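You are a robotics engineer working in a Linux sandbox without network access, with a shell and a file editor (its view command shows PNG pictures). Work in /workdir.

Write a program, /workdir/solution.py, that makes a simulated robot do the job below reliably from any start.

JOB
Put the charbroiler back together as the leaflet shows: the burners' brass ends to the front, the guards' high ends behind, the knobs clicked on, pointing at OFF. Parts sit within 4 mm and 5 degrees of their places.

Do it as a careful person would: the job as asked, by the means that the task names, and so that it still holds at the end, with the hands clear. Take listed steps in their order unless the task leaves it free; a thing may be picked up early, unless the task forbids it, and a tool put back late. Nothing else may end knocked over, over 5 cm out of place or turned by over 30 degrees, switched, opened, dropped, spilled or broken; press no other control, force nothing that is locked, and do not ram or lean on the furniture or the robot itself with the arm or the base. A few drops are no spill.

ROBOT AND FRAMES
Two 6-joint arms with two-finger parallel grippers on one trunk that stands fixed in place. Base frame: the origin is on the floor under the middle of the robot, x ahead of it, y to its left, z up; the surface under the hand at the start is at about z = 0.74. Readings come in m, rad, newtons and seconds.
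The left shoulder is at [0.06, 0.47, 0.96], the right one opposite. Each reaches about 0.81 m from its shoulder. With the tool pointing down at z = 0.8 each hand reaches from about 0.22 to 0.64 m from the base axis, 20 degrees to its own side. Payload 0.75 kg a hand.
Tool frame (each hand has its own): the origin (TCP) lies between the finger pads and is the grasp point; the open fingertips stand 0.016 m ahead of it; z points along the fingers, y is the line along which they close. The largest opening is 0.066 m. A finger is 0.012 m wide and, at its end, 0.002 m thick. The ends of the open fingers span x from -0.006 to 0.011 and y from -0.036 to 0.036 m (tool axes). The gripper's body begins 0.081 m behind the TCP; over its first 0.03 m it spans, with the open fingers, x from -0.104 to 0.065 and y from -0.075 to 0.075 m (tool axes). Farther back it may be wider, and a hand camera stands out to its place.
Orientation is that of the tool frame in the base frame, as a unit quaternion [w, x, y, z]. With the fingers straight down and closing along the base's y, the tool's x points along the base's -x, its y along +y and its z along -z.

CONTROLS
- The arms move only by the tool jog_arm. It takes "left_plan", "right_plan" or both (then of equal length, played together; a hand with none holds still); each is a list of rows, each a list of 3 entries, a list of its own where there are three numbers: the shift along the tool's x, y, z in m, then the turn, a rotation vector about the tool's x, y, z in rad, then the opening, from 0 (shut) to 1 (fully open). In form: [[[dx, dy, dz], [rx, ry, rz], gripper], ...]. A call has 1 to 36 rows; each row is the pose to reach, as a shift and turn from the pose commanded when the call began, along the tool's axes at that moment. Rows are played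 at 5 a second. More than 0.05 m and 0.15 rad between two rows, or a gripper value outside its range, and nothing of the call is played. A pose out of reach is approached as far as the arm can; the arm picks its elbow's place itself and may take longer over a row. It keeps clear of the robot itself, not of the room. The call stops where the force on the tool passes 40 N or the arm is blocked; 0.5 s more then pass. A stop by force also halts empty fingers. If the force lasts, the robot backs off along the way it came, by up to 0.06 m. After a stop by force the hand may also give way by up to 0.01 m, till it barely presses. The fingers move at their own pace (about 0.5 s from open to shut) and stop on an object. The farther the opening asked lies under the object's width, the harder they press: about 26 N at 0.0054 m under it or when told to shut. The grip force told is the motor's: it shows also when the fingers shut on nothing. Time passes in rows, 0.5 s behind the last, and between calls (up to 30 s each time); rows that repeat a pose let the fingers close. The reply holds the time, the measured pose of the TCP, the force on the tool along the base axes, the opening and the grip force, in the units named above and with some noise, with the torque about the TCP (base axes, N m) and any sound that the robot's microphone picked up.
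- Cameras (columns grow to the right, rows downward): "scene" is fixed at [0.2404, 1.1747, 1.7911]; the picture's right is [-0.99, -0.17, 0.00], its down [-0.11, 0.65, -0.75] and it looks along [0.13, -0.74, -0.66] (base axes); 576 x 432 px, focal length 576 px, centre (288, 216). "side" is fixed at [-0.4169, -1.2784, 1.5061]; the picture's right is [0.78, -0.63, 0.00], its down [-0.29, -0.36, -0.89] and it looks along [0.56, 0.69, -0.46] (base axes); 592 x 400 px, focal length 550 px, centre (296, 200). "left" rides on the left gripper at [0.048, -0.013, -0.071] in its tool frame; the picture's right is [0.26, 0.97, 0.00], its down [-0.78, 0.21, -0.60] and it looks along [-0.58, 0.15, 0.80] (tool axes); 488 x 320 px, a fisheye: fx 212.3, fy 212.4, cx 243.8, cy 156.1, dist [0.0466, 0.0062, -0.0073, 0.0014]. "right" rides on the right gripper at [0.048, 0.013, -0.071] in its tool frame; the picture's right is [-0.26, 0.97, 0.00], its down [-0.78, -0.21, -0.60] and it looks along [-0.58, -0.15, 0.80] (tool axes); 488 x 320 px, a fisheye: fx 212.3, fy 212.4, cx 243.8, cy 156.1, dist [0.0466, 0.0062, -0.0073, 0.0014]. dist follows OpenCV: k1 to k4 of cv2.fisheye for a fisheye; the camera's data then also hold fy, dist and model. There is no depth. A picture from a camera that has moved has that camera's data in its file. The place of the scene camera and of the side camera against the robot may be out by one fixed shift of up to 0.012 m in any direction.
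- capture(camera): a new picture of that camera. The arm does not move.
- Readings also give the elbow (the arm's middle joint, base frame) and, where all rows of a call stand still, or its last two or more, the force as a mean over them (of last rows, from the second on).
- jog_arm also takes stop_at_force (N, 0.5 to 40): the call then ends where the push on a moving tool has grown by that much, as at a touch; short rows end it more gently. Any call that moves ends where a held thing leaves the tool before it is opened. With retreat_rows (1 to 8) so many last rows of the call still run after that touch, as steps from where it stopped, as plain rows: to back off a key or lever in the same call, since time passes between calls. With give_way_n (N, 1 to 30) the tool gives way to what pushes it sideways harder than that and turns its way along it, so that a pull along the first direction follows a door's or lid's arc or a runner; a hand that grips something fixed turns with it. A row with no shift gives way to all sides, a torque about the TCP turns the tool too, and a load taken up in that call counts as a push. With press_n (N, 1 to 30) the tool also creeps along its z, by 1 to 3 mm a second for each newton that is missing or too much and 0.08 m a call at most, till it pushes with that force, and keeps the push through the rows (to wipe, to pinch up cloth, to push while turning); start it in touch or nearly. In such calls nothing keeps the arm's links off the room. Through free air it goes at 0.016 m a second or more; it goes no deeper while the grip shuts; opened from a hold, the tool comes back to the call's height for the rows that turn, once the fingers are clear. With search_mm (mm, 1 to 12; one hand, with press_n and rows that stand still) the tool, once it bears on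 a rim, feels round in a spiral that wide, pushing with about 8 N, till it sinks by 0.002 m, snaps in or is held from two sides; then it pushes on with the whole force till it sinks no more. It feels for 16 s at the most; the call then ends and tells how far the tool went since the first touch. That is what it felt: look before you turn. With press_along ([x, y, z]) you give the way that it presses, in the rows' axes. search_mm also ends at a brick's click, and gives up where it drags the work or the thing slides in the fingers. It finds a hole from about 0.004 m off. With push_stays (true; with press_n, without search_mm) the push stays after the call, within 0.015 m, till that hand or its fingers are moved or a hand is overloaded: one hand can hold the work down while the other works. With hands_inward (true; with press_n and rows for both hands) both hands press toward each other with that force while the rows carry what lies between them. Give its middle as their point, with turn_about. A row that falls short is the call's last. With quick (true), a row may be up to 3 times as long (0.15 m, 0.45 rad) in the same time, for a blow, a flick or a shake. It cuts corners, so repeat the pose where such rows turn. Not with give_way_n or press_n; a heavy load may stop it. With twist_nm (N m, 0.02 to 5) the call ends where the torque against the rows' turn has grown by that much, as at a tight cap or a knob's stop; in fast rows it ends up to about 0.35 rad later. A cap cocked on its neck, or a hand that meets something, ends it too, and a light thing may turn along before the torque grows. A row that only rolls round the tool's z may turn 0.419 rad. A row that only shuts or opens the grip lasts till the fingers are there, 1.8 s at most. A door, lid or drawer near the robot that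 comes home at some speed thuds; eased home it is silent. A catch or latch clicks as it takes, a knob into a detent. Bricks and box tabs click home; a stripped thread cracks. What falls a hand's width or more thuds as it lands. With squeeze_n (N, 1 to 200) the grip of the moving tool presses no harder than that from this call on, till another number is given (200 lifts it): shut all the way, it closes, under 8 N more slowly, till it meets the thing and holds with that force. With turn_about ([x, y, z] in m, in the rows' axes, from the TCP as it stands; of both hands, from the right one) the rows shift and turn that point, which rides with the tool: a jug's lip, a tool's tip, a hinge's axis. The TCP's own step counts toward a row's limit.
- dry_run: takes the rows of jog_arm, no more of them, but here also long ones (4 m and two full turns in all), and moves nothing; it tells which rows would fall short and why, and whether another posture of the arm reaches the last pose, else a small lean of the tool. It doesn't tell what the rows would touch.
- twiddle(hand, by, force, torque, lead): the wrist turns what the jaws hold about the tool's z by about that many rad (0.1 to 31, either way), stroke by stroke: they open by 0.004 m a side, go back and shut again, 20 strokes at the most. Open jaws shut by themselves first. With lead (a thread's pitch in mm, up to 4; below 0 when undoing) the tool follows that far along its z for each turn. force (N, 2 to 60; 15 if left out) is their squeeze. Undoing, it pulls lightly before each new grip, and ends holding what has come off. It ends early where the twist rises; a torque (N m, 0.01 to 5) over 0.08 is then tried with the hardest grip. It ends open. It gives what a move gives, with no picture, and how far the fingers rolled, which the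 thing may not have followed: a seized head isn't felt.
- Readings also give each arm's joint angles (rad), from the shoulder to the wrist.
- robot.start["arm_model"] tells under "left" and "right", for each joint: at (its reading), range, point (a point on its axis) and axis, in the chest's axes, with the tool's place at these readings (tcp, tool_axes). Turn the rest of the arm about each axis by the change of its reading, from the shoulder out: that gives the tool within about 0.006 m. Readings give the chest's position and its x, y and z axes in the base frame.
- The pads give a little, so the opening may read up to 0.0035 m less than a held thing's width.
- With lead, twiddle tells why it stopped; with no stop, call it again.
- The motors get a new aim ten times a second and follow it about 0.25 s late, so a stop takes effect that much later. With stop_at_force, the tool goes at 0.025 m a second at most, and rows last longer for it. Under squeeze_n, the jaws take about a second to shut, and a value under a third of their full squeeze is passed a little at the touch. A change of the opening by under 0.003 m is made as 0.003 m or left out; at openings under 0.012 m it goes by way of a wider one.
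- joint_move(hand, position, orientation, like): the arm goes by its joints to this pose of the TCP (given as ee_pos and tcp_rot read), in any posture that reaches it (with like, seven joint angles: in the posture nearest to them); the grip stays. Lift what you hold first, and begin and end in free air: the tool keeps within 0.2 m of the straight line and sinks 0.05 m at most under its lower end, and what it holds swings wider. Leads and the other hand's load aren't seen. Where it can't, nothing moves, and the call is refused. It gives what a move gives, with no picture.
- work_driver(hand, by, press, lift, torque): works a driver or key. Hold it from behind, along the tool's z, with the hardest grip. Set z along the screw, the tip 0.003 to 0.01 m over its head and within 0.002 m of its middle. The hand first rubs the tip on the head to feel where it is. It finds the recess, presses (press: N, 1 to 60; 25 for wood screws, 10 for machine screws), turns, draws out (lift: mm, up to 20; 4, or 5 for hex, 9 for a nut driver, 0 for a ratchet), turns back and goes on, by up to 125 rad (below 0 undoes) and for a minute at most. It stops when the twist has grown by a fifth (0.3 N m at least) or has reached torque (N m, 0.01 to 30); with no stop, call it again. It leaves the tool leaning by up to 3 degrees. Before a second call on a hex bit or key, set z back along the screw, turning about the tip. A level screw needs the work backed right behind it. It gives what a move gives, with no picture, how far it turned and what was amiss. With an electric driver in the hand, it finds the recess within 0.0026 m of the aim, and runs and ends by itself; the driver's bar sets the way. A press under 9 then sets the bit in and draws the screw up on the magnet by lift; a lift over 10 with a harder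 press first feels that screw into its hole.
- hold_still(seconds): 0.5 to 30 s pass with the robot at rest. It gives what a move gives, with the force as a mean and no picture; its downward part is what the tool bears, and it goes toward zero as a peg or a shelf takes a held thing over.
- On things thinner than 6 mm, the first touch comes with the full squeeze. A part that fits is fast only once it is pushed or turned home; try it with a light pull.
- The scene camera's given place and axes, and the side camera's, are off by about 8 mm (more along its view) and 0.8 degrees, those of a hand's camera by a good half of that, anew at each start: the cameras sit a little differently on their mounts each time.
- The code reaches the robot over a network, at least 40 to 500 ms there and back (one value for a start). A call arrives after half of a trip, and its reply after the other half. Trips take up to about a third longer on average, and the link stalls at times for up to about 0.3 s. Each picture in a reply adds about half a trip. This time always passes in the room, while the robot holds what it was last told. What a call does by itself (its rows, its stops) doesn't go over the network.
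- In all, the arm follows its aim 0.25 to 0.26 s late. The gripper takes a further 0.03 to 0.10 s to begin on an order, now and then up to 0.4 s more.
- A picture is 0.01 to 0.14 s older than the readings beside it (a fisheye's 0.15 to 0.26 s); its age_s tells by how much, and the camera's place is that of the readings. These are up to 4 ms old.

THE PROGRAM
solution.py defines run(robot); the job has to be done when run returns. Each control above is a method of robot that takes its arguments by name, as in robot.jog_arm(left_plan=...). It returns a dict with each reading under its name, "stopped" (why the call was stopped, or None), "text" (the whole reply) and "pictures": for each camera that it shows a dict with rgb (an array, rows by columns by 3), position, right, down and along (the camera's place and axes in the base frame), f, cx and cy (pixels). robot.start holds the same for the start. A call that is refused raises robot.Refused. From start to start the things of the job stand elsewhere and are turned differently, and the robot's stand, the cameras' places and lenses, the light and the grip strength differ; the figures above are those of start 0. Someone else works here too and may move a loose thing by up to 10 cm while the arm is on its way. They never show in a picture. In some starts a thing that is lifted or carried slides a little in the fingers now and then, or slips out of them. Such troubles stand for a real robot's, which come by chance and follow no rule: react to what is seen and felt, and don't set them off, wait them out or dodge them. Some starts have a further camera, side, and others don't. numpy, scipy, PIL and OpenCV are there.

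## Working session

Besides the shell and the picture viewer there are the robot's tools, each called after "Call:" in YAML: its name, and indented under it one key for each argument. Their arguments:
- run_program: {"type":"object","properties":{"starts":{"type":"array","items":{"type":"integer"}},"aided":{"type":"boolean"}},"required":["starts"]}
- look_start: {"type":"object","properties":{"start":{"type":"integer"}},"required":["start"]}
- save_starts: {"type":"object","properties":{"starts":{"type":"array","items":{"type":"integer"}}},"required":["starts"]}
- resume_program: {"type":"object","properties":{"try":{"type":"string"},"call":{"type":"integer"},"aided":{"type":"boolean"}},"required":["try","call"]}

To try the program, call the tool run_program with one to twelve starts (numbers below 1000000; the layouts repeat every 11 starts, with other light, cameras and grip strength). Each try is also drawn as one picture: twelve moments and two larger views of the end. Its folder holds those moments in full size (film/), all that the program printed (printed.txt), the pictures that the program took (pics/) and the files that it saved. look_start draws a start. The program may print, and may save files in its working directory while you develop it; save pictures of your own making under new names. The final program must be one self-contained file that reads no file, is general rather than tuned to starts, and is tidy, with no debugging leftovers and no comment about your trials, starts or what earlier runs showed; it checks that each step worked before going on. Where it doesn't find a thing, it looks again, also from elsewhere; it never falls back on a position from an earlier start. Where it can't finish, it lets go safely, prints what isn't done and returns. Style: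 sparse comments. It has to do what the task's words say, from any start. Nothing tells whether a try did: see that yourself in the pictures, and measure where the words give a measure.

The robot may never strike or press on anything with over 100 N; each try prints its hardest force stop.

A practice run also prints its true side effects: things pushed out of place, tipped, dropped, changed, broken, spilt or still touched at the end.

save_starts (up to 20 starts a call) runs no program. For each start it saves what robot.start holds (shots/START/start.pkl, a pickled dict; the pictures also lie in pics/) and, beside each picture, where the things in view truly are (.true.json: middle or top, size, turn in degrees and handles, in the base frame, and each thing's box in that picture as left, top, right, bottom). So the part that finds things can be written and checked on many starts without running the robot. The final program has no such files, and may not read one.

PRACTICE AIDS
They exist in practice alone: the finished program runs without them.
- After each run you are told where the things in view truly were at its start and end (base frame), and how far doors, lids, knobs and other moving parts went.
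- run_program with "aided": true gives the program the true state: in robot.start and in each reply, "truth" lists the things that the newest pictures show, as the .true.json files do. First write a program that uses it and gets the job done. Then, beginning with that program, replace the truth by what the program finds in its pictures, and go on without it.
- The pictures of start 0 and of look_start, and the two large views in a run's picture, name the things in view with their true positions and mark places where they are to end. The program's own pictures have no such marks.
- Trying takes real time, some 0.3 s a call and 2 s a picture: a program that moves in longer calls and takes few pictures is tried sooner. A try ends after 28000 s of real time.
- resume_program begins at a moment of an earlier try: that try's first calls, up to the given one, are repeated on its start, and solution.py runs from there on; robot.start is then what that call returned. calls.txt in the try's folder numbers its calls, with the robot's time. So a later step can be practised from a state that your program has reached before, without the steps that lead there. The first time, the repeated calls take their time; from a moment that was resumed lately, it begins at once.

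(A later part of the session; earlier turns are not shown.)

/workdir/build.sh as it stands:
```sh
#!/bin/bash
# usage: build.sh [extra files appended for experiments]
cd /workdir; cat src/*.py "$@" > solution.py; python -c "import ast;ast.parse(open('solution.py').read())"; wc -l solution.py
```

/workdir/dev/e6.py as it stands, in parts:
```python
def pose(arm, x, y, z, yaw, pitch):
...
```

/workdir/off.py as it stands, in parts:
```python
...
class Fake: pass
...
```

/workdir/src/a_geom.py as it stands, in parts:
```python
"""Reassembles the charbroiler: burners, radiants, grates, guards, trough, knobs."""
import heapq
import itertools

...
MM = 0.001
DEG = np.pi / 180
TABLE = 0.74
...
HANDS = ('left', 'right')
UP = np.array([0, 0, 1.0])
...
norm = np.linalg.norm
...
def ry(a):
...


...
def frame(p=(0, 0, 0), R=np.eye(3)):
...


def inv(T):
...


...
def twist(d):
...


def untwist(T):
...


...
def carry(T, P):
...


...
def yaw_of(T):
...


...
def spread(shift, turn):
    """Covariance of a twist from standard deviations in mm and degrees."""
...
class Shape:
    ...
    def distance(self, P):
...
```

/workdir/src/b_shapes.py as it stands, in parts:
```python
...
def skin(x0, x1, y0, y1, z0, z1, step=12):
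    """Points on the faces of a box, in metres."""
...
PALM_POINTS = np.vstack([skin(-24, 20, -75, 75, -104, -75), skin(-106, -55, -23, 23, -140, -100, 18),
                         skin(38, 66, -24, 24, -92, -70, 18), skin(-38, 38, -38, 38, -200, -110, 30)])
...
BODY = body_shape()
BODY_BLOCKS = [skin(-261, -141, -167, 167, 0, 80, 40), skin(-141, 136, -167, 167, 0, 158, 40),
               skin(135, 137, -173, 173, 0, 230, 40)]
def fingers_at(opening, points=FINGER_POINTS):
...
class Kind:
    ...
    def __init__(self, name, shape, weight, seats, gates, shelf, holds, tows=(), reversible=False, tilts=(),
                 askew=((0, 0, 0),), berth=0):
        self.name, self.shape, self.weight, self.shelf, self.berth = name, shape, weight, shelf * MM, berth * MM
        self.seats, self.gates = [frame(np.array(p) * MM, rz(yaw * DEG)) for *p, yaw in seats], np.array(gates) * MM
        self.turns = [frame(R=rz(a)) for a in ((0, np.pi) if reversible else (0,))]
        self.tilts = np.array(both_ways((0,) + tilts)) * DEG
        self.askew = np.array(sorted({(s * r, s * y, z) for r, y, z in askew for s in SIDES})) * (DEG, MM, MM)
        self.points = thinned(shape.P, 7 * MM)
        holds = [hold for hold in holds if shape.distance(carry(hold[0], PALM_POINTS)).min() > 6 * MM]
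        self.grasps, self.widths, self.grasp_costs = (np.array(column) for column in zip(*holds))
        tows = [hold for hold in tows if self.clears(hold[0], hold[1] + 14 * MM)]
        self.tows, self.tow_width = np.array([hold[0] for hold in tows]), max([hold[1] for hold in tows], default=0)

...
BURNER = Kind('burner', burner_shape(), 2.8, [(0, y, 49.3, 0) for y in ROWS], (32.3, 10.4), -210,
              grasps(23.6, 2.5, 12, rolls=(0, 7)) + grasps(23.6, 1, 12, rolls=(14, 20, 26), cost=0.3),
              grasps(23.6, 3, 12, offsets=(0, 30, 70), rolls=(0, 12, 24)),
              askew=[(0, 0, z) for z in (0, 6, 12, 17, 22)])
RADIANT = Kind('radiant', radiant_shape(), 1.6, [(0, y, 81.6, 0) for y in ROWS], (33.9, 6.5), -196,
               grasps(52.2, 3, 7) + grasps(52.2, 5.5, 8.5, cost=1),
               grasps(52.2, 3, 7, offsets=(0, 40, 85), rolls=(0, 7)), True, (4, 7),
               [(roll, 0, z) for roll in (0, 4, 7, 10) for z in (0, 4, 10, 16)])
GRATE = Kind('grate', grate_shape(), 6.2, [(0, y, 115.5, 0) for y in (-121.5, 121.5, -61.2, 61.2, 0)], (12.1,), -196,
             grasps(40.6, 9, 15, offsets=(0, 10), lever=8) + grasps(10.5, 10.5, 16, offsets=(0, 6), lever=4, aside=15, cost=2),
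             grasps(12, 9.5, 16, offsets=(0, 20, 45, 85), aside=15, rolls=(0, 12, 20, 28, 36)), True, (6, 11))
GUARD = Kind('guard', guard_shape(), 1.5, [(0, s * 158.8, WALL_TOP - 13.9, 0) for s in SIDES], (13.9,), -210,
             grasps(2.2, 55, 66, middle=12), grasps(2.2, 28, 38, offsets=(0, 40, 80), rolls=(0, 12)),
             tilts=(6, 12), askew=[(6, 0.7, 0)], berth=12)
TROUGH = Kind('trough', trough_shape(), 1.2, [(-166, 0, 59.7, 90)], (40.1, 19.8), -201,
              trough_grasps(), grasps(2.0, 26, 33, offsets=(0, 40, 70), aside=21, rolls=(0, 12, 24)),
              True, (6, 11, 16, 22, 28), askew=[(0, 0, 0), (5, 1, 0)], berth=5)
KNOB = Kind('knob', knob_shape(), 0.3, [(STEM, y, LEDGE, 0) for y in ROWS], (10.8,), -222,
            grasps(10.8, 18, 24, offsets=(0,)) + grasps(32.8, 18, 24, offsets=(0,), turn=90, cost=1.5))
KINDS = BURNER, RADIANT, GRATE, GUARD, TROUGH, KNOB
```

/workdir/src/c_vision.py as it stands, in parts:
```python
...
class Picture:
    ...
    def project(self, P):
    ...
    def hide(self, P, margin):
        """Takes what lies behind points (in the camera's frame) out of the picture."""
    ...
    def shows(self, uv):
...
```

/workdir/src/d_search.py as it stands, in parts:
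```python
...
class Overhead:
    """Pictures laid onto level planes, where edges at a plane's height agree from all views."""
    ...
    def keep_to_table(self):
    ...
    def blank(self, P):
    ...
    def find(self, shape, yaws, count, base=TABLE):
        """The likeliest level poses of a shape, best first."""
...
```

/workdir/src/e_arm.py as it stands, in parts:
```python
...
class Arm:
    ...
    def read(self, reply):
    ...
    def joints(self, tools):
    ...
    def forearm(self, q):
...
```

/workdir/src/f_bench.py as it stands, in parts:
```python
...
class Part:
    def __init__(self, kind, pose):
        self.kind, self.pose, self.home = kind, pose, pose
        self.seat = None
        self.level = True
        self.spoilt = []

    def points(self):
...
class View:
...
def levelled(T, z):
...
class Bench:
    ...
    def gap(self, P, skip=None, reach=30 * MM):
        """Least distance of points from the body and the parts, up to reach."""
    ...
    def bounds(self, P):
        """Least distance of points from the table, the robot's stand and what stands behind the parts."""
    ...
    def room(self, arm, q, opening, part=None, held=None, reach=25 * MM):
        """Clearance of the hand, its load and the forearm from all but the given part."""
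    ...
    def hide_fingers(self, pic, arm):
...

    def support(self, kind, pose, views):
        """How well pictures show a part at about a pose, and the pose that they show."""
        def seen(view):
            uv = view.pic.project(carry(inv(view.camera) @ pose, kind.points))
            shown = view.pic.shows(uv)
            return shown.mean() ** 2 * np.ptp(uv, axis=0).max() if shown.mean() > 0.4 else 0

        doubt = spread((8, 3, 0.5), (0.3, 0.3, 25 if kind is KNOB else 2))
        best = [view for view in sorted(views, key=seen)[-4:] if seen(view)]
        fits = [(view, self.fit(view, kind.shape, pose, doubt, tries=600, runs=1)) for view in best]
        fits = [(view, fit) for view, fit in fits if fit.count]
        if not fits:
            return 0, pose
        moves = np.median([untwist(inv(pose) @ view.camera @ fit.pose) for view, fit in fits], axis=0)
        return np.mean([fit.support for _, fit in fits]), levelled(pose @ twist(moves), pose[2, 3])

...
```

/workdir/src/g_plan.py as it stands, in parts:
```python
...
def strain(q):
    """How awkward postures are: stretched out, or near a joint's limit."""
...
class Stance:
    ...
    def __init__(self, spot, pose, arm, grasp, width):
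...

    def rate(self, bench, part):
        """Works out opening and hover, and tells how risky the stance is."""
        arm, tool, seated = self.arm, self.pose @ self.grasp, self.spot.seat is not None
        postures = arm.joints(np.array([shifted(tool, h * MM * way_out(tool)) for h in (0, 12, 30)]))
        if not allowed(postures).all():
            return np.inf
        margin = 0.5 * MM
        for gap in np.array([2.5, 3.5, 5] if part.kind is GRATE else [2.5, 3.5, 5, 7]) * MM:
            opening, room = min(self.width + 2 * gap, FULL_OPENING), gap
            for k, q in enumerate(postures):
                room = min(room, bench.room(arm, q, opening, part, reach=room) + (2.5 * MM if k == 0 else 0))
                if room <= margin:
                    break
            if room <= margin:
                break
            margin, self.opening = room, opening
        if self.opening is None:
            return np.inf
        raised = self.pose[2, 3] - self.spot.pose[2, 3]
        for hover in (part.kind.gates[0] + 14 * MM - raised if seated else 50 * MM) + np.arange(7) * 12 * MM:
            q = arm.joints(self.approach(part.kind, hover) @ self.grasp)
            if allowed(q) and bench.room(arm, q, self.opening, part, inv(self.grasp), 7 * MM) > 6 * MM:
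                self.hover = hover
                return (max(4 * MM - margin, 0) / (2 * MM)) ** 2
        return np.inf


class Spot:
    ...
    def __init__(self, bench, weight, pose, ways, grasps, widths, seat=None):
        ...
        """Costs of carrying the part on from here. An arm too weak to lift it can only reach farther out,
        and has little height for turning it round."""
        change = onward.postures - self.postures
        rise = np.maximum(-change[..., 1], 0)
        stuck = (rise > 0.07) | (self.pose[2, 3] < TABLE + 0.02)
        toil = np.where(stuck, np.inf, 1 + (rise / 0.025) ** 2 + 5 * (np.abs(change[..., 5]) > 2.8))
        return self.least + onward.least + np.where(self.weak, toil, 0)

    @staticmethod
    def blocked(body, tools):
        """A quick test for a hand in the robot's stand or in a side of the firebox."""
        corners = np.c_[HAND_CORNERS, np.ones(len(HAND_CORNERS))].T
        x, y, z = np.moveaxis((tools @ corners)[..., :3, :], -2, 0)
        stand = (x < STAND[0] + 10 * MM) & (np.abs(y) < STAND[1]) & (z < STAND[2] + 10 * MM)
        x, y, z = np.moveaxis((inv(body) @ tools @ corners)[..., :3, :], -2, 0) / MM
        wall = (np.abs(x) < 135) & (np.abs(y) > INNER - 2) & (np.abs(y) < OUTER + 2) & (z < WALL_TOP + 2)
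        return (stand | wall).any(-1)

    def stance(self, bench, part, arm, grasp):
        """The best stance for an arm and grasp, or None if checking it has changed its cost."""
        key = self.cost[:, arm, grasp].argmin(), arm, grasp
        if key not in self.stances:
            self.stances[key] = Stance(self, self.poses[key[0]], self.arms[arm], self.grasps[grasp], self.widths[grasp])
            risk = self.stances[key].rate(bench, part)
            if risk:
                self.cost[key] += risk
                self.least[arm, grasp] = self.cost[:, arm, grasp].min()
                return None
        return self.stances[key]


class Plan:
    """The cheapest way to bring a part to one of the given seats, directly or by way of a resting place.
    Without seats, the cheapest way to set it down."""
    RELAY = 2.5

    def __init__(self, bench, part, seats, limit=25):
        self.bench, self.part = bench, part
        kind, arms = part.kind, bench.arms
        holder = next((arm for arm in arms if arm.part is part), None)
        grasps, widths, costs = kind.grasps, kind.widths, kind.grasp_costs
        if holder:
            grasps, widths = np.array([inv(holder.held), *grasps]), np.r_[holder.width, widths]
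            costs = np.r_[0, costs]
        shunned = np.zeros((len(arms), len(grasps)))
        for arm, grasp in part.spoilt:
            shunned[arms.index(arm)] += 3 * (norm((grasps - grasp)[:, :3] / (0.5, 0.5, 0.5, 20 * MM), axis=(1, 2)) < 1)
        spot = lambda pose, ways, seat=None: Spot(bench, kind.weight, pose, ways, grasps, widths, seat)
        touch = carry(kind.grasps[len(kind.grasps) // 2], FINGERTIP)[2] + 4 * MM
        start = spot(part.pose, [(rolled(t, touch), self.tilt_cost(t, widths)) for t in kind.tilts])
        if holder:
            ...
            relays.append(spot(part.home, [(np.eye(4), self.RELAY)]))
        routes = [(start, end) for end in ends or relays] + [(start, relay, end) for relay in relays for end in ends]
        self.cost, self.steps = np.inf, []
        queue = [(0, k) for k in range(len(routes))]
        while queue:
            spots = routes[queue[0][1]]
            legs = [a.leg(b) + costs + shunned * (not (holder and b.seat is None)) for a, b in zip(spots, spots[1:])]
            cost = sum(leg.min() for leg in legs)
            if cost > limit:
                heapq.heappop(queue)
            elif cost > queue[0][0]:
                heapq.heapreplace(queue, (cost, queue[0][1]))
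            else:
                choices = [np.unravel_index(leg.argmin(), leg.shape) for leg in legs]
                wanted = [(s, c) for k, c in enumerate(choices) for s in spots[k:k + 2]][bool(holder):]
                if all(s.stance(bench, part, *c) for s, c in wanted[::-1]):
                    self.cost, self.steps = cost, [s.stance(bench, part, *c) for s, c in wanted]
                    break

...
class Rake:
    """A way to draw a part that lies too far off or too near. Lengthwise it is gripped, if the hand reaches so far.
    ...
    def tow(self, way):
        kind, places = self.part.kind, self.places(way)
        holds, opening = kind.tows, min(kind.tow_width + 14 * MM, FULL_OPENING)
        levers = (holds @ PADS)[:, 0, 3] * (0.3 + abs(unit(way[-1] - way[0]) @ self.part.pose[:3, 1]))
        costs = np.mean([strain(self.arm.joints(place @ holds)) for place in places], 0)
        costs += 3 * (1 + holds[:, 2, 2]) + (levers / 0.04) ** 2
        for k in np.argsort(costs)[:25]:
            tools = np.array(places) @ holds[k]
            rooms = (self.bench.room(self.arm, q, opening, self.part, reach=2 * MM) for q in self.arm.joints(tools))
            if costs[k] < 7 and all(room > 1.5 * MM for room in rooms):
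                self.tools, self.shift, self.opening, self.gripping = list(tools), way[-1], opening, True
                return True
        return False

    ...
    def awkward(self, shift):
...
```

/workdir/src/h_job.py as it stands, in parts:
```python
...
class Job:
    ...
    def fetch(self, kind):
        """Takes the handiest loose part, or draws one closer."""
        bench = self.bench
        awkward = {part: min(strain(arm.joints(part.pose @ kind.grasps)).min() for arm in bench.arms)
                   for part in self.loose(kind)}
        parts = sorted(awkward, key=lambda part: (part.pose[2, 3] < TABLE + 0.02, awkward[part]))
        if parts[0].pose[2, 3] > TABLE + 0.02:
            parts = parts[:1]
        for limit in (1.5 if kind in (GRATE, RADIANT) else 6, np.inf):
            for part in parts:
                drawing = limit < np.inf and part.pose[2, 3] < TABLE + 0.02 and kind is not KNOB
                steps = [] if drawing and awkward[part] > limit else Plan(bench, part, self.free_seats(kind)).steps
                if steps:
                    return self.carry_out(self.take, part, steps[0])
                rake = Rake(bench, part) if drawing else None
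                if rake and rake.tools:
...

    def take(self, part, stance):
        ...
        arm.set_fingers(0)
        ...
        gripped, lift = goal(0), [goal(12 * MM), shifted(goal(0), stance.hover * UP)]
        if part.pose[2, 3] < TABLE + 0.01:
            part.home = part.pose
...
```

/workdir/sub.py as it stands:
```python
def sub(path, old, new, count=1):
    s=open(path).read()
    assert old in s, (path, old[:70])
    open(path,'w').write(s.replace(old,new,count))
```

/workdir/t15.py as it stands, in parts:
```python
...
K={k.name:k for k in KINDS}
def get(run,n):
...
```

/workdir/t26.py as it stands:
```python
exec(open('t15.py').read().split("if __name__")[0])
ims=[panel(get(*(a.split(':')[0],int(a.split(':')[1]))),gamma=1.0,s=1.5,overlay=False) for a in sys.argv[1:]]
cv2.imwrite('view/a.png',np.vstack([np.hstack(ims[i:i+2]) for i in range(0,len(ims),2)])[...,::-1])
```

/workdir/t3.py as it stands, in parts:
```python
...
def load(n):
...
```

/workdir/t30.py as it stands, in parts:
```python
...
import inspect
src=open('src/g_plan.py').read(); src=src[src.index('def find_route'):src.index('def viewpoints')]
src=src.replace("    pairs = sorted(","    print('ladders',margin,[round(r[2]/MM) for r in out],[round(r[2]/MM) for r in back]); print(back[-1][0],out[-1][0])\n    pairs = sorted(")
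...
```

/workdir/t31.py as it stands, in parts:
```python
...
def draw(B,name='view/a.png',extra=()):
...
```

```bash
cd /workdir && cat > t33.py <<'E'
exec(open('t31.py').read().split("if __name__=='__main__':\n    B=load")[0])
B=load(11)
far=max((p for p in B.parts if p.kind is GRATE),key=lambda p:p.pose[0,3])
B.parts=[p for p in B.parts if p is far or p.kind in (TROUGH,KNOB,GUARD)]
draw(B); print(B.far,B.body[:2,3])
ot=Rake.tow
def tow(r,way):
    kind, places = r.part.kind, r.places(way); holds=kind.tows
    costs = np.mean([strain(r.arm.joints(place @ holds)) for place in places], 0)
    k=np.argmin(costs); ok=ot(r,way)
    r.arm.opening=.026
    print((way[0]/MM).round()[:2],(way[-1]/MM).round()[:2],ok,'%.1f'%costs[k],'roll %.0f pitch %.0f o%.0f'%(np.arcsin(holds[k][2,1])/DEG,np.arcsin(holds[k][2,0])/DEG,holds[k][0,3]/MM),parts_room(B,r.arm,r.arm.joints(places[0]@holds[k])).round(),parts_room(B,r.arm,r.arm.joints(places[-1]@holds[k])).round())
    return ok
Rake.tow=tow
def parts_room(B,arm,q):
    tool,fingers=arm.tool(q),np.vstack(fingers_at(arm.opening))
    G=[carry(tool,fingers),carry(tool,PALM_POINTS),arm.forearm(q)]
    return np.array([[B.bounds(P),B.gap(P,far,.1)] for P in G]).ravel()/MM
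r=Rake(B,far)
E
python3 t33.py | head -20
```

```text
{-1: np.float64(0.8117896049643658), 1: np.float64(0.7148393294769633)} [ 0.533 -0.136]
[ 21. -56.] [-271. -162.] True 0.1 roll -36 pitch 25 o-97 [  6.  -3.  22.  -7. 162.  16.] [  6.  89.  22.   0. 131. 100.]
[ 0. -0.] [ 21. -56.] False 0.2 roll 36 pitch -19 o-87 [  7.  -8.  33.  -8. 176.  41.] [  7.   6.  33.  -7. 176.  19.]
[ 31. -85.] [-268. -111.] True 0.1 roll -36 pitch 25 o-97 [  6.  19.  22.  -5. 162.   5.] [  6.  37.  22. -18. 133.  87.]
[ 0. -0.] [ 31. -85.] False 0.2 roll 36 pitch -19 o-87 [  7.  -8.  33.  -8. 176.  41.] [  7.  28.  33.  -6. 176.  37.]
[  41. -113.] [-268. -140.] True 0.1 roll -36 pitch 25 o-97 [  6.  44.  22.  -7. 162.  26.] [  6.  66.  22. -14. 133. 100.]
[ 0. -0.] [  41. -113.] False 0.3 roll 36 pitch -19 o-87 [  7.  -8.  33.  -8. 176.  41.] [  7.  57.  33.  12. 176.  63.]
[  51. -141.] [-264.  -85.] False 0.2 roll -36 pitch 25 o-97 [  6.  74.  22.  -7. 162.  54.] [  6.  11.  22. -17. 137.  83.]
[  51. -141.] [-156. -104.] True 0.2 roll -36 pitch 25 o-97 [  6.  74.  22.  -7. 162.  54.] [  6.  29.  22.  -7. 162.  20.]
[ 0. -0.] [  51. -141.] False 0.4 roll 36 pitch -19 o-87 [  7.  -8.  33.  -8. 176.  41.] [  7.  87.  33.  42. 176.  91.]
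[  62. -169.] [-263. -112.] False 0.3 roll -36 pitch 25 o-97 [  6. 100.  22.  -1. 162.  82.] [  6.  38.  22. -17. 137.  88.]
[  62. -169.] [-145. -133.] True 0.4 roll -36 pitch 25 o-97 [  6. 100.  22.  -1. 162.  82.] [  6.  57.  22.  -7. 162.  48.]
[ 0. -0.] [  62. -169.] False 0.5 roll 36 pitch -19 o-87 [  7.  -8.  33.  -8. 176.  41.] [  7. 100.  33.  66. 176. 100.]
```

View /workdir/view/a.png

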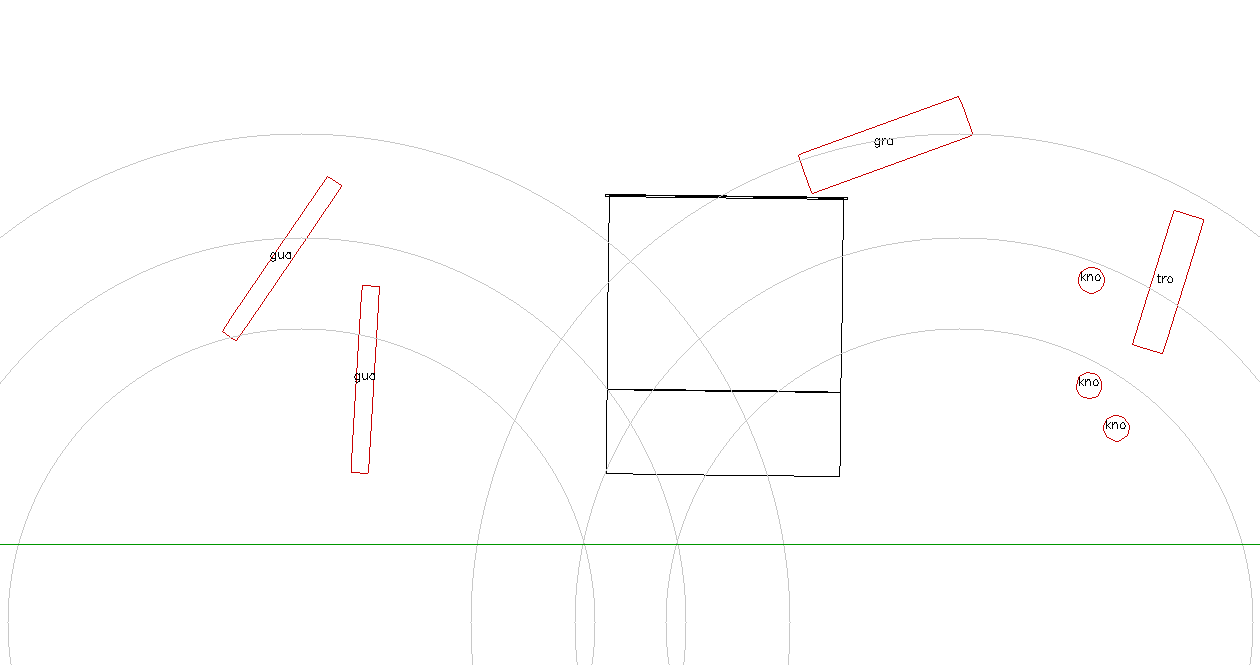

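```bash
cd /workdir && python3 - <<'E'
from sub import sub
sub('src/g_plan.py','''        for k in np.argsort(costs)[:25]:
            tools = np.array(places) @ holds[k]
            rooms = (self.bench.room(self.arm, q, opening, self.part, reach=2 * MM) for q in self.arm.joints(tools))
            if costs[k] < 7 and all(room > 1.5 * MM for room in rooms):
''','''        for k in np.argsort(costs)[:min((costs < 7).sum(), 200)]:
            tools = np.array(places) @ holds[k]
            rooms = (self.bench.room(self.arm, q, opening, self.part, reach=3 * MM) for q in self.arm.joints(tools))
            if all(room > 2.5 * MM for room in rooms):
''')
# lenient planning, hover clearance
sub('src/g_plan.py','''    def rate(self, bench, part):
        """Works out opening and hover, and tells how risky the stance is."""''','''    def rate(self, bench, part, slack):
        """Works out opening and hover, and tells how risky the stance is. With slack the hand may graze things."""''')
sub('src/g_plan.py',"        margin = 0.5 * MM\n","        margin = 0.5 * MM - slack\n")
sub('src/g_plan.py','''        for hover in (part.kind.gates[0]''','''        need = 6 * MM if seated else bench.gap(carry(self.pose, part.kind.points) + 12 * MM * UP, part, 8 * MM) - 2 * MM
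        for hover in (part.kind.gates[0]''')
sub('src/g_plan.py',"inv(self.grasp), 7 * MM) > 6 * MM:","inv(self.grasp), 7 * MM) > need - slack:")
sub('src/g_plan.py',"    def stance(self, bench, part, arm, grasp):","    def stance(self, bench, part, slack, arm, grasp):")
sub('src/g_plan.py',".rate(bench, part)",".rate(bench, part, slack)")
sub('src/g_plan.py',"def __init__(self, bench, part, seats, limit=25):","def __init__(self, bench, part, seats, slack=0.0):")
sub('src/g_plan.py',"    RELAY = 2.5\n","    RELAY, LIMIT = 2.5, 25\n")
sub('src/g_plan.py',"if cost > limit:","if cost > self.LIMIT + 6 * slack / MM:")
s=open('src/g_plan.py').read().replace("s.stance(bench, part, *c)","s.stance(bench, part, slack, *c)"); open('src/g_plan.py','w').write(s)
E
./build.sh; K=grate python3 t18.py 11 3 7 | cut -c1-200; sed -n 1,40p t27.py; cat t15.py | head -40
```

```text
2007 solution.py
11 gr2 gr4 gr0 grinf <150T0> gr1 <60T36> <240T36> gr0 | route 18 7s max 1.2 plan 2s max 0.4
3 gr3 gr6R gr3 gr0 grinf <130T0> gr4R gr2 <90T36> <300T36> gr1 | route 26 7s max 1.4 plan 3s max 0.4
7 gr2 gr8 gr0 grinf <150T0> gr1 <30T36> <300T36> gr1 | route 18 7s max 1.3 plan 2s max 0.4
# replay the survey of a run: python3 t27.py RUN
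exec(open('t15.py').read().split("if __name__")[0])
np.set_printoptions(precision=1,suppress=True,linewidth=200)
def rawpic(f):
    d=json.load(open(f[:-4]+'.json')); d['rgb']=cv2.imread(f)[...,::-1].copy(); return d
def survey_data(run):
    D=pickle.load(open('runs/%s/snaps.pkl'%run,'rb')); M=pickle.load(open('runs/%s/moves.pkl'%run,'rb'))
    fs=sorted(glob.glob('runs/%s/pics/*.png'%run))
    r=Fake(); r.start=dict(D['start'],pictures={f.split('_')[-1][:-4]:rawpic(f) for f in fs if os.path.basename(f).startswith('000')})
    later=[f for f in fs if not os.path.basename(f).startswith('000')]
    r.capture=lambda camera:{'pictures':{camera:rawpic([f for f in later if camera in f][0])}}
    shots={h:list(zip([m['q'] for m in M if m['hand']==h][1:11],[rawpic(f) for f in later if h in f][:10])) for h in HANDS}
    return r,shots,D
import os
if __name__=='__main__':
  for run in sys.argv[1:]:
    r,S,D=survey_data(run); B=Bench(r)
    G=B.guess_body(); print(run,[(T[:2,3]/MM,round(yaw_of(T)/DEG,1)) for T in G[:3]])
    of=Bench.fit
    def fit(b,*a,**k):
        f=of(b,*a,**k); print('%d:%.2f'%(f.count,f.support),end=' '); return f
    Bench.fit=fit
    for arm in B.arms:
        shots=[(q,Picture(p)) for q,p in S[arm.hand]]
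        B.find_mount(arm,[p for _,p in shots[:4]])
        for _,p in shots: B.hide_fingers(p,arm)
        ok=B.adopt(arm,shots,G[0]); print('\n',arm.hand,ok,arm.errors[:3]/MM,arm.errors[3:11]/DEG,arm.errors[11:14]/MM,arm.errors[14:]/DEG)
    Bench.fit=of
exec(open('off.py').read())
import sys
K={k.name:k for k in KINDS}
def get(run,n):
    return next(d for d in pickle.load(open('runs/%s/dump.pkl'%run,'rb')) if d['n']==n)
def panel(d,gamma=0.6,s=1.5,overlay=True):
    pic=Picture(d['raw']); im=(255*(pic.rgb/255)**gamma).astype(np.uint8); im=cv2.resize(im,None,fx=s,fy=s,interpolation=cv2.INTER_CUBIC)
    if overlay:
      for i,(k,T,seat) in enumerate(d['parts']):
        if norm(T[:3,3]-d['camera'][:3,3])>.3: continue
        E=Edges(pic,K[k].shape,inv(d['camera'])@T,spacing=7)
        for u in E.uv: cv2.circle(im,tuple(int(x) for x in ((u+.5)*s-.5).round()),1,(0,255,0) if i==d['load'] else (0,200,255),-1)
    cv2.putText(im,str(d['n']),(5,20),0,.7,(255,255,0),2)
    return im
if __name__=='__main__':
    ims=[panel(get(*(a.split(':')[0],int(a.split(':')[1])))) for a in sys.argv[1:]]
    if len(ims)%2: ims.append(0*ims[0])
    cv2.imwrite('view/a.png',np.vstack([np.hstack(ims[i:i+2]) for i in range(0,len(ims),2)])[...,::-1])
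```

```bash
cd /workdir && python3 - <<'E'
from sub import sub
s=open('src/f_bench.py').read()
a=s.index('    def support(self, kind, pose, views):')
s=s[:a]+'''    @staticmethod
    def best_views(points, views, count):
        def seen(view):
            uv = view.pic.project(carry(inv(view.camera), points))
            shown = view.pic.shows(uv)
            return shown.mean() ** 2 * np.ptp(uv, axis=0).max() if shown.mean() > 0.4 else 0

        return [view for view in sorted(views, key=seen)[-count:] if seen(view)]

    def support(self, part, views, doubt):
        """How well pictures show a part at about its pose, and the pose that they show."""
        fits = [(view, self.fit(view, part.kind.shape, part.pose, doubt, part, tries=600, runs=1))
                for view in self.best_views(part.points(), views, 4)]
        fits = [(view, fit) for view, fit in fits if fit.count]
        if not fits:
            return 0, part.pose
        moves = np.median([untwist(inv(part.pose) @ view.camera @ fit.pose) for view, fit in fits], axis=0)
        return np.mean([fit.support for _, fit in fits]), part.pose @ twist(moves)

    def missing(self, kind):
        return len(kind.seats) - sum(part.kind is kind for part in self.parts)

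    def search_table(self, views, x=(0.12, 0.92), y=(-0.92, 0.88)):
        """Adds the parts that are not accounted for, as far as pictures show them on the table."""
        views = [copy.deepcopy(view) for view in views]
        for view in views:
            for P in BODY_BLOCKS:
                view.pic.hide(carry(inv(view.camera) @ self.body, P), 2)
        overhead = Overhead([(view.pic, view.camera) for view in views], x, y, 2.5 * MM)
        overhead.keep_to_table()
        table = overhead.open
        for kind, least in ((BURNER, 1.0), (GRATE, 0.6), (RADIANT, 0.55), (KNOB, 0.65), (TROUGH, 0.35), (GUARD, 0.35)):
            if not self.missing(kind):
                continue
            overhead.open = table.copy()
            for part in self.parts:
                overhead.blank(part.points())
            rated, doubt = [], spread((8, 3, 0.5), (0.3, 0.3, 25 if kind is KNOB else 2))
            for score, T in overhead.find(kind.shape, kind.yaws, 2 * self.missing(kind) + 4):
                support, T = self.support(Part(kind, T), views, doubt) if score > least else (0, T)
                if support > 0.48:
                    rated.append((support + score / 2, Part(kind, levelled(T, TABLE))))
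            for _, part in sorted(rated, key=lambda r: -r[0]):
                if self.missing(kind) and BODY.distance(carry(inv(self.body), part.points())).min() > -2 * MM:
                    self.admit(part, views)

    def admit(self, part, views):
        """Adds a part on the table unless another lies there; one that the pictures no longer show has been pushed away."""
        outline = lambda p: cv2.convexHull((p.points()[:, :2] / MM).astype(np.float32))
        share = lambda a, b: cv2.intersectConvexConvex(a, b)[0] / min(cv2.contourArea(a), cv2.contourArea(b))
        rivals = [other for other in self.parts if other.on_table() and share(outline(part), outline(other)) > 0.06]
        if all(self.support(other, views, spread(0.5, 0.2))[0] < 0.42 for other in rivals):
            self.parts = [other for other in self.parts if other not in rivals] + [part]

    def search_body(self, views):
        """Adds a part that has fallen onto the body, where it may lie tilted."""
        corners = carry(self.body, BODY.corners)
        x, y = np.c_[corners.min(0) - 0.1, corners.max(0) + 0.1][:2]
        for kind in filter(self.missing, KINDS):
            rated = []
            for view in self.best_views(corners, views, 3):
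                overhead = Overhead([(view.pic, view.camera)], x, y, 2.5 * MM)
                for part in self.parts:
                    if part.kind is kind:
                        overhead.blank(carry(part.pose, kind.points * (1, 0.6, 1)))
                for base in TABLE + np.array([75, 105, 140]) * MM:
                    for _, T in overhead.find(kind.shape, kind.yaws, 4, base):
                        fit = self.fit(view, kind.shape, T, spread((8, 4, 12), (5, 5, 25 if kind is KNOB else 2)), runs=1)
                        part = Part(kind, view.camera @ fit.pose, level=False)
                        if fit.support > 0.38 and -4 * MM < self.gap(part.points()) < 5 * MM:
                            support, part.pose = self.support(part, views, spread(1.5, 0.8))
                            rated.append((support, part))
            support, part = max(rated, key=lambda r: r[0], default=(0, None))
            if support > 0.43:
                self.parts.append(part)
'''
open('src/f_bench.py','w').write(s)
sub('src/f_bench.py','''    def __init__(self, kind, pose):
        self.kind, self.pose, self.home = kind, pose, pose
        self.seat = None
        self.level = True
        self.spoilt = []
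''','''    def __init__(self, kind, pose, level=True):
        self.kind, self.pose, self.level = kind, pose, level
        self.home = pose if self.on_table() else None
        self.seat, self.spoilt = None, []

    def on_table(self):
        return self.pose[2, 3] < TABLE + 0.01
''')
sub('src/a_geom.py',"import heapq\n","import copy\nimport heapq\n")
sub('src/b_shapes.py',"        self.tilts = np.array","        self.yaws = np.arange(0, 360 / len(self.turns), 4 if shape.high[0] > 50 * MM else 45) * DEG\n        self.tilts = np.array")
sub('src/g_plan.py',"        if holder:\n            relays.append","        if holder and part.home is not None:\n            relays.append")
s=open('src/h_job.py').read()
s=s.replace("(part.pose[2, 3] < TABLE + 0.02, awkward[part])","(part.on_table(), awkward[part])").replace("if parts[0].pose[2, 3] > TABLE + 0.02:","if not parts[0].on_table():").replace("and part.pose[2, 3] < TABLE + 0.02 and","and part.on_table() and").replace("if part.pose[2, 3] < TABLE + 0.01:","if part.on_table():")
open('src/h_job.py','w').write(s)
E
./build.sh
cat > t34.py <<'E'
# replay a search: python3 t34.py RUN first last  (calls of the looks)
exec(open('t15.py').read().split("if __name__")[0])
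np.set_printoptions(precision=1,suppress=True,linewidth=200)
import time
run,a,b=sys.argv[1],int(sys.argv[2]),int(sys.argv[3])
D=[d for d in pickle.load(open('runs/%s/dump.pkl'%run,'rb')) if a<=d['n']<=b]
r=Fake(); r.start=pickle.load(open('runs/%s/snaps.pkl'%run,'rb'))['start']; B=Bench(r); B.body=D[-1]['body']
for k,T,seat in D[-1]['parts']: p=Part(K[k],T); p.seat=seat; B.parts.append(p)
if len(sys.argv)>4: B.parts.remove(min((p for p in B.parts if p.kind.name==sys.argv[4]),key=lambda p:norm(p.pose[:3,3]-np.array(eval(sys.argv[5])))))
views=[]
for d in D:
    arm=B.arms[HANDS.index(d['hand'])]; arm.mount,arm.opening=d['mount'],d['opening']
    v=View.__new__(View); v.pic,v.camera,v.cov=Picture(d['raw']),d['camera'],d['cov']; B.hide_fingers(v.pic,arm); views.append(v)
old=list(B.parts); print(len(views),'views; missing',{k.name:B.missing(k) for k in KINDS if B.missing(k)})
os_=Bench.support
def sp(b,part,*a):
    s,T=os_(b,part,*a); print('   ',part.kind.name,'%.2f'%s,(D[-1]['W']@T)[:3,3]/MM,untwist(T)[3:]/DEG); return s,T
if os.environ.get('V'): Bench.support=sp
for f in (B.search_table,B.search_body):
    t=time.time(); f(views); print(f.__name__,'%.0fs'%(time.time()-t),[(p.kind.name,carry(D[-1]['W']@p.pose,(p.kind.shape.low+p.kind.shape.high)/2)/MM,round(yaw_of(p.pose)/DEG)) for p in B.parts if p not in old],'gone',[p.kind.name for p in old if p not in B.parts])
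E
sed -i 's/^import time/import time,os/' t34.py
V=1 python3 t34.py 026_start33 733 744; ./lg.sh 024_start22 120 | grep -A2 "slipped"; ./lg.sh 025_start24 120 | grep -A2 "slipped"
```

```text
2039 solution.py
5 views; missing {'grate': 1}
    grate 0.66 [ 491.  -519.9  739.8] [  0.   -0.  119.9]
    grate 0.54 [ 500.4 -537.3  740. ] [  0.   -0.1 119.9]
    grate 0.42 [ 469.2 -480.8  740.1] [ -0.   -0.  119.7]
    knob 0.36 [ 543.1 -639.8  739.5] [ 0.1 -0.1 12.6]
    knob 0.62 [ 519.6 -658.9  739.9] [  -0.     0.  -147.2]
    knob 0.66 [ 519.5 -658.9  739.8] [-0.   0.  35.8]
search_table 7s [('grate', array([ 491. , -519.9,  751.8]), 120), ('knob', array([ 519.5, -658.9,  755.3]), 36)] gone ['knob']
search_body 0s [('grate', array([ 491. , -519.9,  751.8]), 120), ('knob', array([ 519.5, -658.9,  755.3]), 36)] gone ['knob']
 542 TROUBLE a grate slipped out of the fingers
 555 search 0 found; missing {'grate': 1} []
 555 PLAN grate [ 469. -438.  740.] cost 3.4 0.2s seat 1 r p40 r0 o-13 w10 t0 z0 op5.0 h50 | r p40 r0 o-13 w10 t0 z0 op5
 816 TROUBLE a grate slipped out of the fingers
 833 search 0 found; missing {'grate': 1} []
 899 search 0 found; missing {'grate': 1} []
```

```bash
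cd /workdir && V=1 python3 t34.py 024_start22 543 555 | tail -22; V=1 python3 t34.py 025_start24 817 833 | tail -22; grep -o "cast iron grate middle[^;]*" runs/024_start22/*.txt | tail -5 | cut -c1-120;  ls runs/024_start22
```

```text
5 views; missing {'grate': 1}
    grate 0.56 [ 380.1 -455.4  740.5] [ -0.    0.1 141.8]
    grate 0.22 [ 169.3 -452.9  739.7] [ 0.  -0.  89.7]
    grate 0.58 [ 473.1 -457.7  739.6] [-0.  -0.  88.6]
search_table 5s [] gone []
    grate 0.40 [ 520.2 -179.4  864.3] [ -1.9   4.5 177.4]
    grate 0.51 [ 475.1 -200.8  862.4] [-24.7   3.8  16. ]
search_body 3s [('grate', array([ 475.2, -195.9,  873. ]), 15)] gone []
5 views; missing {'grate': 1}
search_table 4s [] gone []
search_body 9s [] gone []
calls.txt
dump.pkl
film
film.png
log.txt
moves.pkl
pics
printed.txt
snaps.pkl
solution.py
```

```bash
cd /workdir && python3 - <<'E'
import pickle,numpy as np
for run,a,b in (('024_start22',543,555),('025_start24',817,833)):
    D=[d for d in pickle.load(open('runs/%s/dump.pkl'%run,'rb')) if a<=d['n']<=b]
    print(run,[(d['n'],d['hand'][0]) for d in D])
    seen={}
    for d in D:
        for t in d['truth'] or []:
            if t['name']=='cast iron grate': seen[tuple(np.round(t['centre'],3))]=(t['yaw'],t['foot_top_z'])
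    for k,v in seen.items(): print('  ',[float(x) for x in k],v)
E
python3 t26.py 024_start22:547 024_start22:551 025_start24:821 025_start24:829 2>&1 | tail -1
```

```text
024_start22 [(547, 'r'), (549, 'r'), (551, 'r'), (553, 'r'), (555, 'r')]
   [0.38, -0.454, 0.767] (52.0, [0.74, 0.793])
   [0.521, -0.24, 0.868] (90.0, [0.856, 0.88])
   [0.472, -0.457, 0.752] (-1.0, [0.74, 0.764])
   [0.615, -0.457, 0.752] (2.0, [0.74, 0.764])
   [0.743, -0.365, 0.752] (-160.0, [0.74, 0.764])
025_start24 [(823, 'l'), (825, 'l'), (829, 'r'), (831, 'r'), (833, 'r')]
   [0.57, -0.081, 0.868] (-90.0, [0.856, 0.88])
   [0.571, 0.1, 0.868] (-90.0, [0.856, 0.88])
   [0.57, -0.142, 0.868] (-90.0, [0.856, 0.88])
   [0.569, 0.041, 0.868] (90.0, [0.856, 0.88])
   [0.53, -0.029, 0.895] (-3.0, [0.858, 0.933])
StopIteration
```

```bash
cd /workdir && python3 t26.py 025_start24:823 025_start24:825 025_start24:829 025_start24:831 2>&1 | tail -1
```

```text
(no output)
```

View /workdir/view/a.png

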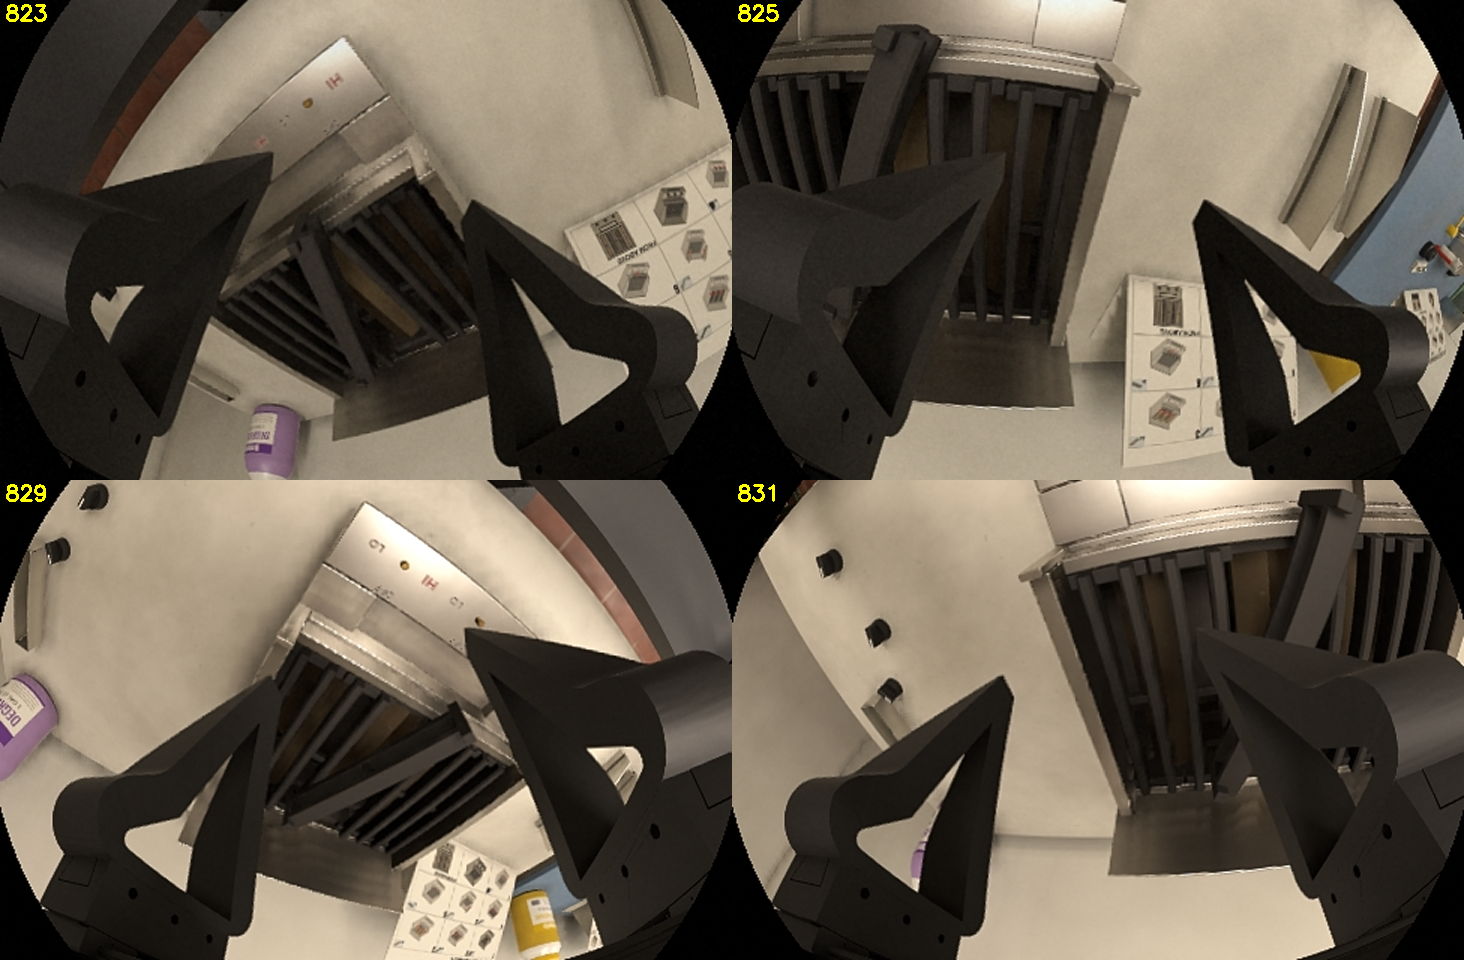

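```bash
cd /workdir && python3 - <<'E'
from sub import sub
s=open('src/f_bench.py').read()
a=s.index('    def search_body(self, views):')
s=s[:a]+'''    def search_heaps(self, views, kind, near):
        """Adds a part that has fallen onto the body or onto other parts, where it may lie tilted."""
        doubt, rated = spread((8, 4, 10), (4, 3, 25 if kind is KNOB else 2)), []
        tilts = [frame(R=ry(a * DEG)) for a in (0, -7, 7)]
        for view in self.best_views(near + skin(-90, 90, -90, 90, -60, -60, 30), views, 3):
            overhead = Overhead([(view.pic, view.camera)], near[0] + (-0.25, 0.25), near[1] + (-0.25, 0.25), 2.5 * MM)
            for other in self.parts:
                if other.kind is kind and other.seat is not None:
                    overhead.blank(carry(other.pose, kind.points * (1, 0.6, 1)))
            for base in TABLE + np.array([12, 75, 105, 140]) * MM:
                for _, T in overhead.find(kind.shape, kind.yaws, 4, base):
                    if self.gap(carry(T, kind.points)) < 20 * MM:
                        fits = (self.fit(view, kind.shape, T @ tilt, doubt, tries=1500, runs=1) for tilt in tilts)
                        part = Part(kind, view.camera @ max(fits, key=lambda f: f.merit).pose, level=False)
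                        support, part.pose = self.support(part, views, spread(1.5, 0.8))
                        if -5 * MM < min(self.gap(part.points()), part.points()[:, 2].min() - TABLE) < 5 * MM:
                            rated.append((support - abs(part.pose[2, 1]) / 4, part))
        support, part = max(rated, key=lambda r: r[0], default=(0, None))
        if support > 0.45:
            self.parts.append(part)
'''
open('src/f_bench.py','w').write(s)
sub('src/f_bench.py',"return self.pose[2, 3] < TABLE + 0.01","return self.level and self.pose[2, 3] < TABLE + 0.01")
sub('t34.py',"for f in (B.search_table,B.search_body):","kind=[k for k in KINDS if B.missing(k)][0]\ndef heaps(v): B.search_heaps(v,kind,np.array(eval(os.environ['N'])))\nfor f in (B.search_table,heaps):")
E
./build.sh; N=0.38,-0.45,0.8 V=1 python3 t34.py 024_start22 543 555 | sort -k2 | tail -12; N=0.53,-0.03,0.93 V=1 python3 t34.py 025_start24 817 833 | sort -k2 | tail -8;  N=0.5,-0.15,0.93 V=1 python3 t34.py 024_start22 543 555 | sort -k2 | tail -8
```

```text
2038 solution.py
    grate 0.53 [ 471.9 -457.2  742. ] [-2.7  4.  86.6]
    grate 0.56 [ 380.1 -455.4  740.5] [ -0.    0.1 141.8]
    grate 0.57 [ 473.5 -457.8  738.9] [ 0.1 -0.3 88.8]
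    grate 0.57 [ 613.6 -457.   742.7] [ 3.6 -0.7 94.7]
    grate 0.58 [ 473.1 -457.7  739.6] [-0.  -0.  88.6]
    grate 0.59 [ 473.2 -458.   738.9] [ 1.7 -0.4 89.2]
    grate 0.62 [ 381.1 -455.   755.1] [ -9.9   5.6 141.4]
    grate 0.62 [ 381.5 -454.7  753.1] [ -8.3   1.7 141.9]
    grate 0.62 [ 381.5 -454.8  753. ] [ -8.4   1.6 141.9]
heaps 16s [('grate', array([ 380.4, -454.1,  764.6]), 142)] gone []
search_table 5s [] gone []
5 views; missing {'grate': 1}
    grate 0.92 [561.  -37.5 747. ] [-0.1  6.9  4.2]
    grate 0.94 [628.1 -37.5 748.1] [0.7 5.3 3.3]
    grate 0.95 [591.3 -39.2 750.2] [-0.8  6.9  4.1]
    grate 0.96 [611.2 -39.4 750.5] [ 0.1 -0.2  0.5]
    grate 0.97 [617.   -8.5 744.6] [ 12.4  -1.1 177.1]
heaps 22s [] gone []
search_table 4s [] gone []
5 views; missing {'grate': 1}
    grate 0.51 [ 724.3 -360.8  755.2] [  0.1   6.9 106. ]
    grate 0.55 [528.1 -25.4 746.4] [ 0.2 -0.1  0.1]
    grate 0.56 [ 380.1 -455.4  740.5] [ -0.    0.1 141.8]
    grate 0.58 [ 473.1 -457.7  739.6] [-0.  -0.  88.6]
    grate 0.79 [ 465.  -194.4  751.6] [-0.   0.2  3.3]
heaps 21s [('grate', array([ 725. , -359.8,  766.9]), 106)] gone []
search_table 5s [] gone []
5 views; missing {'grate': 1}
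```

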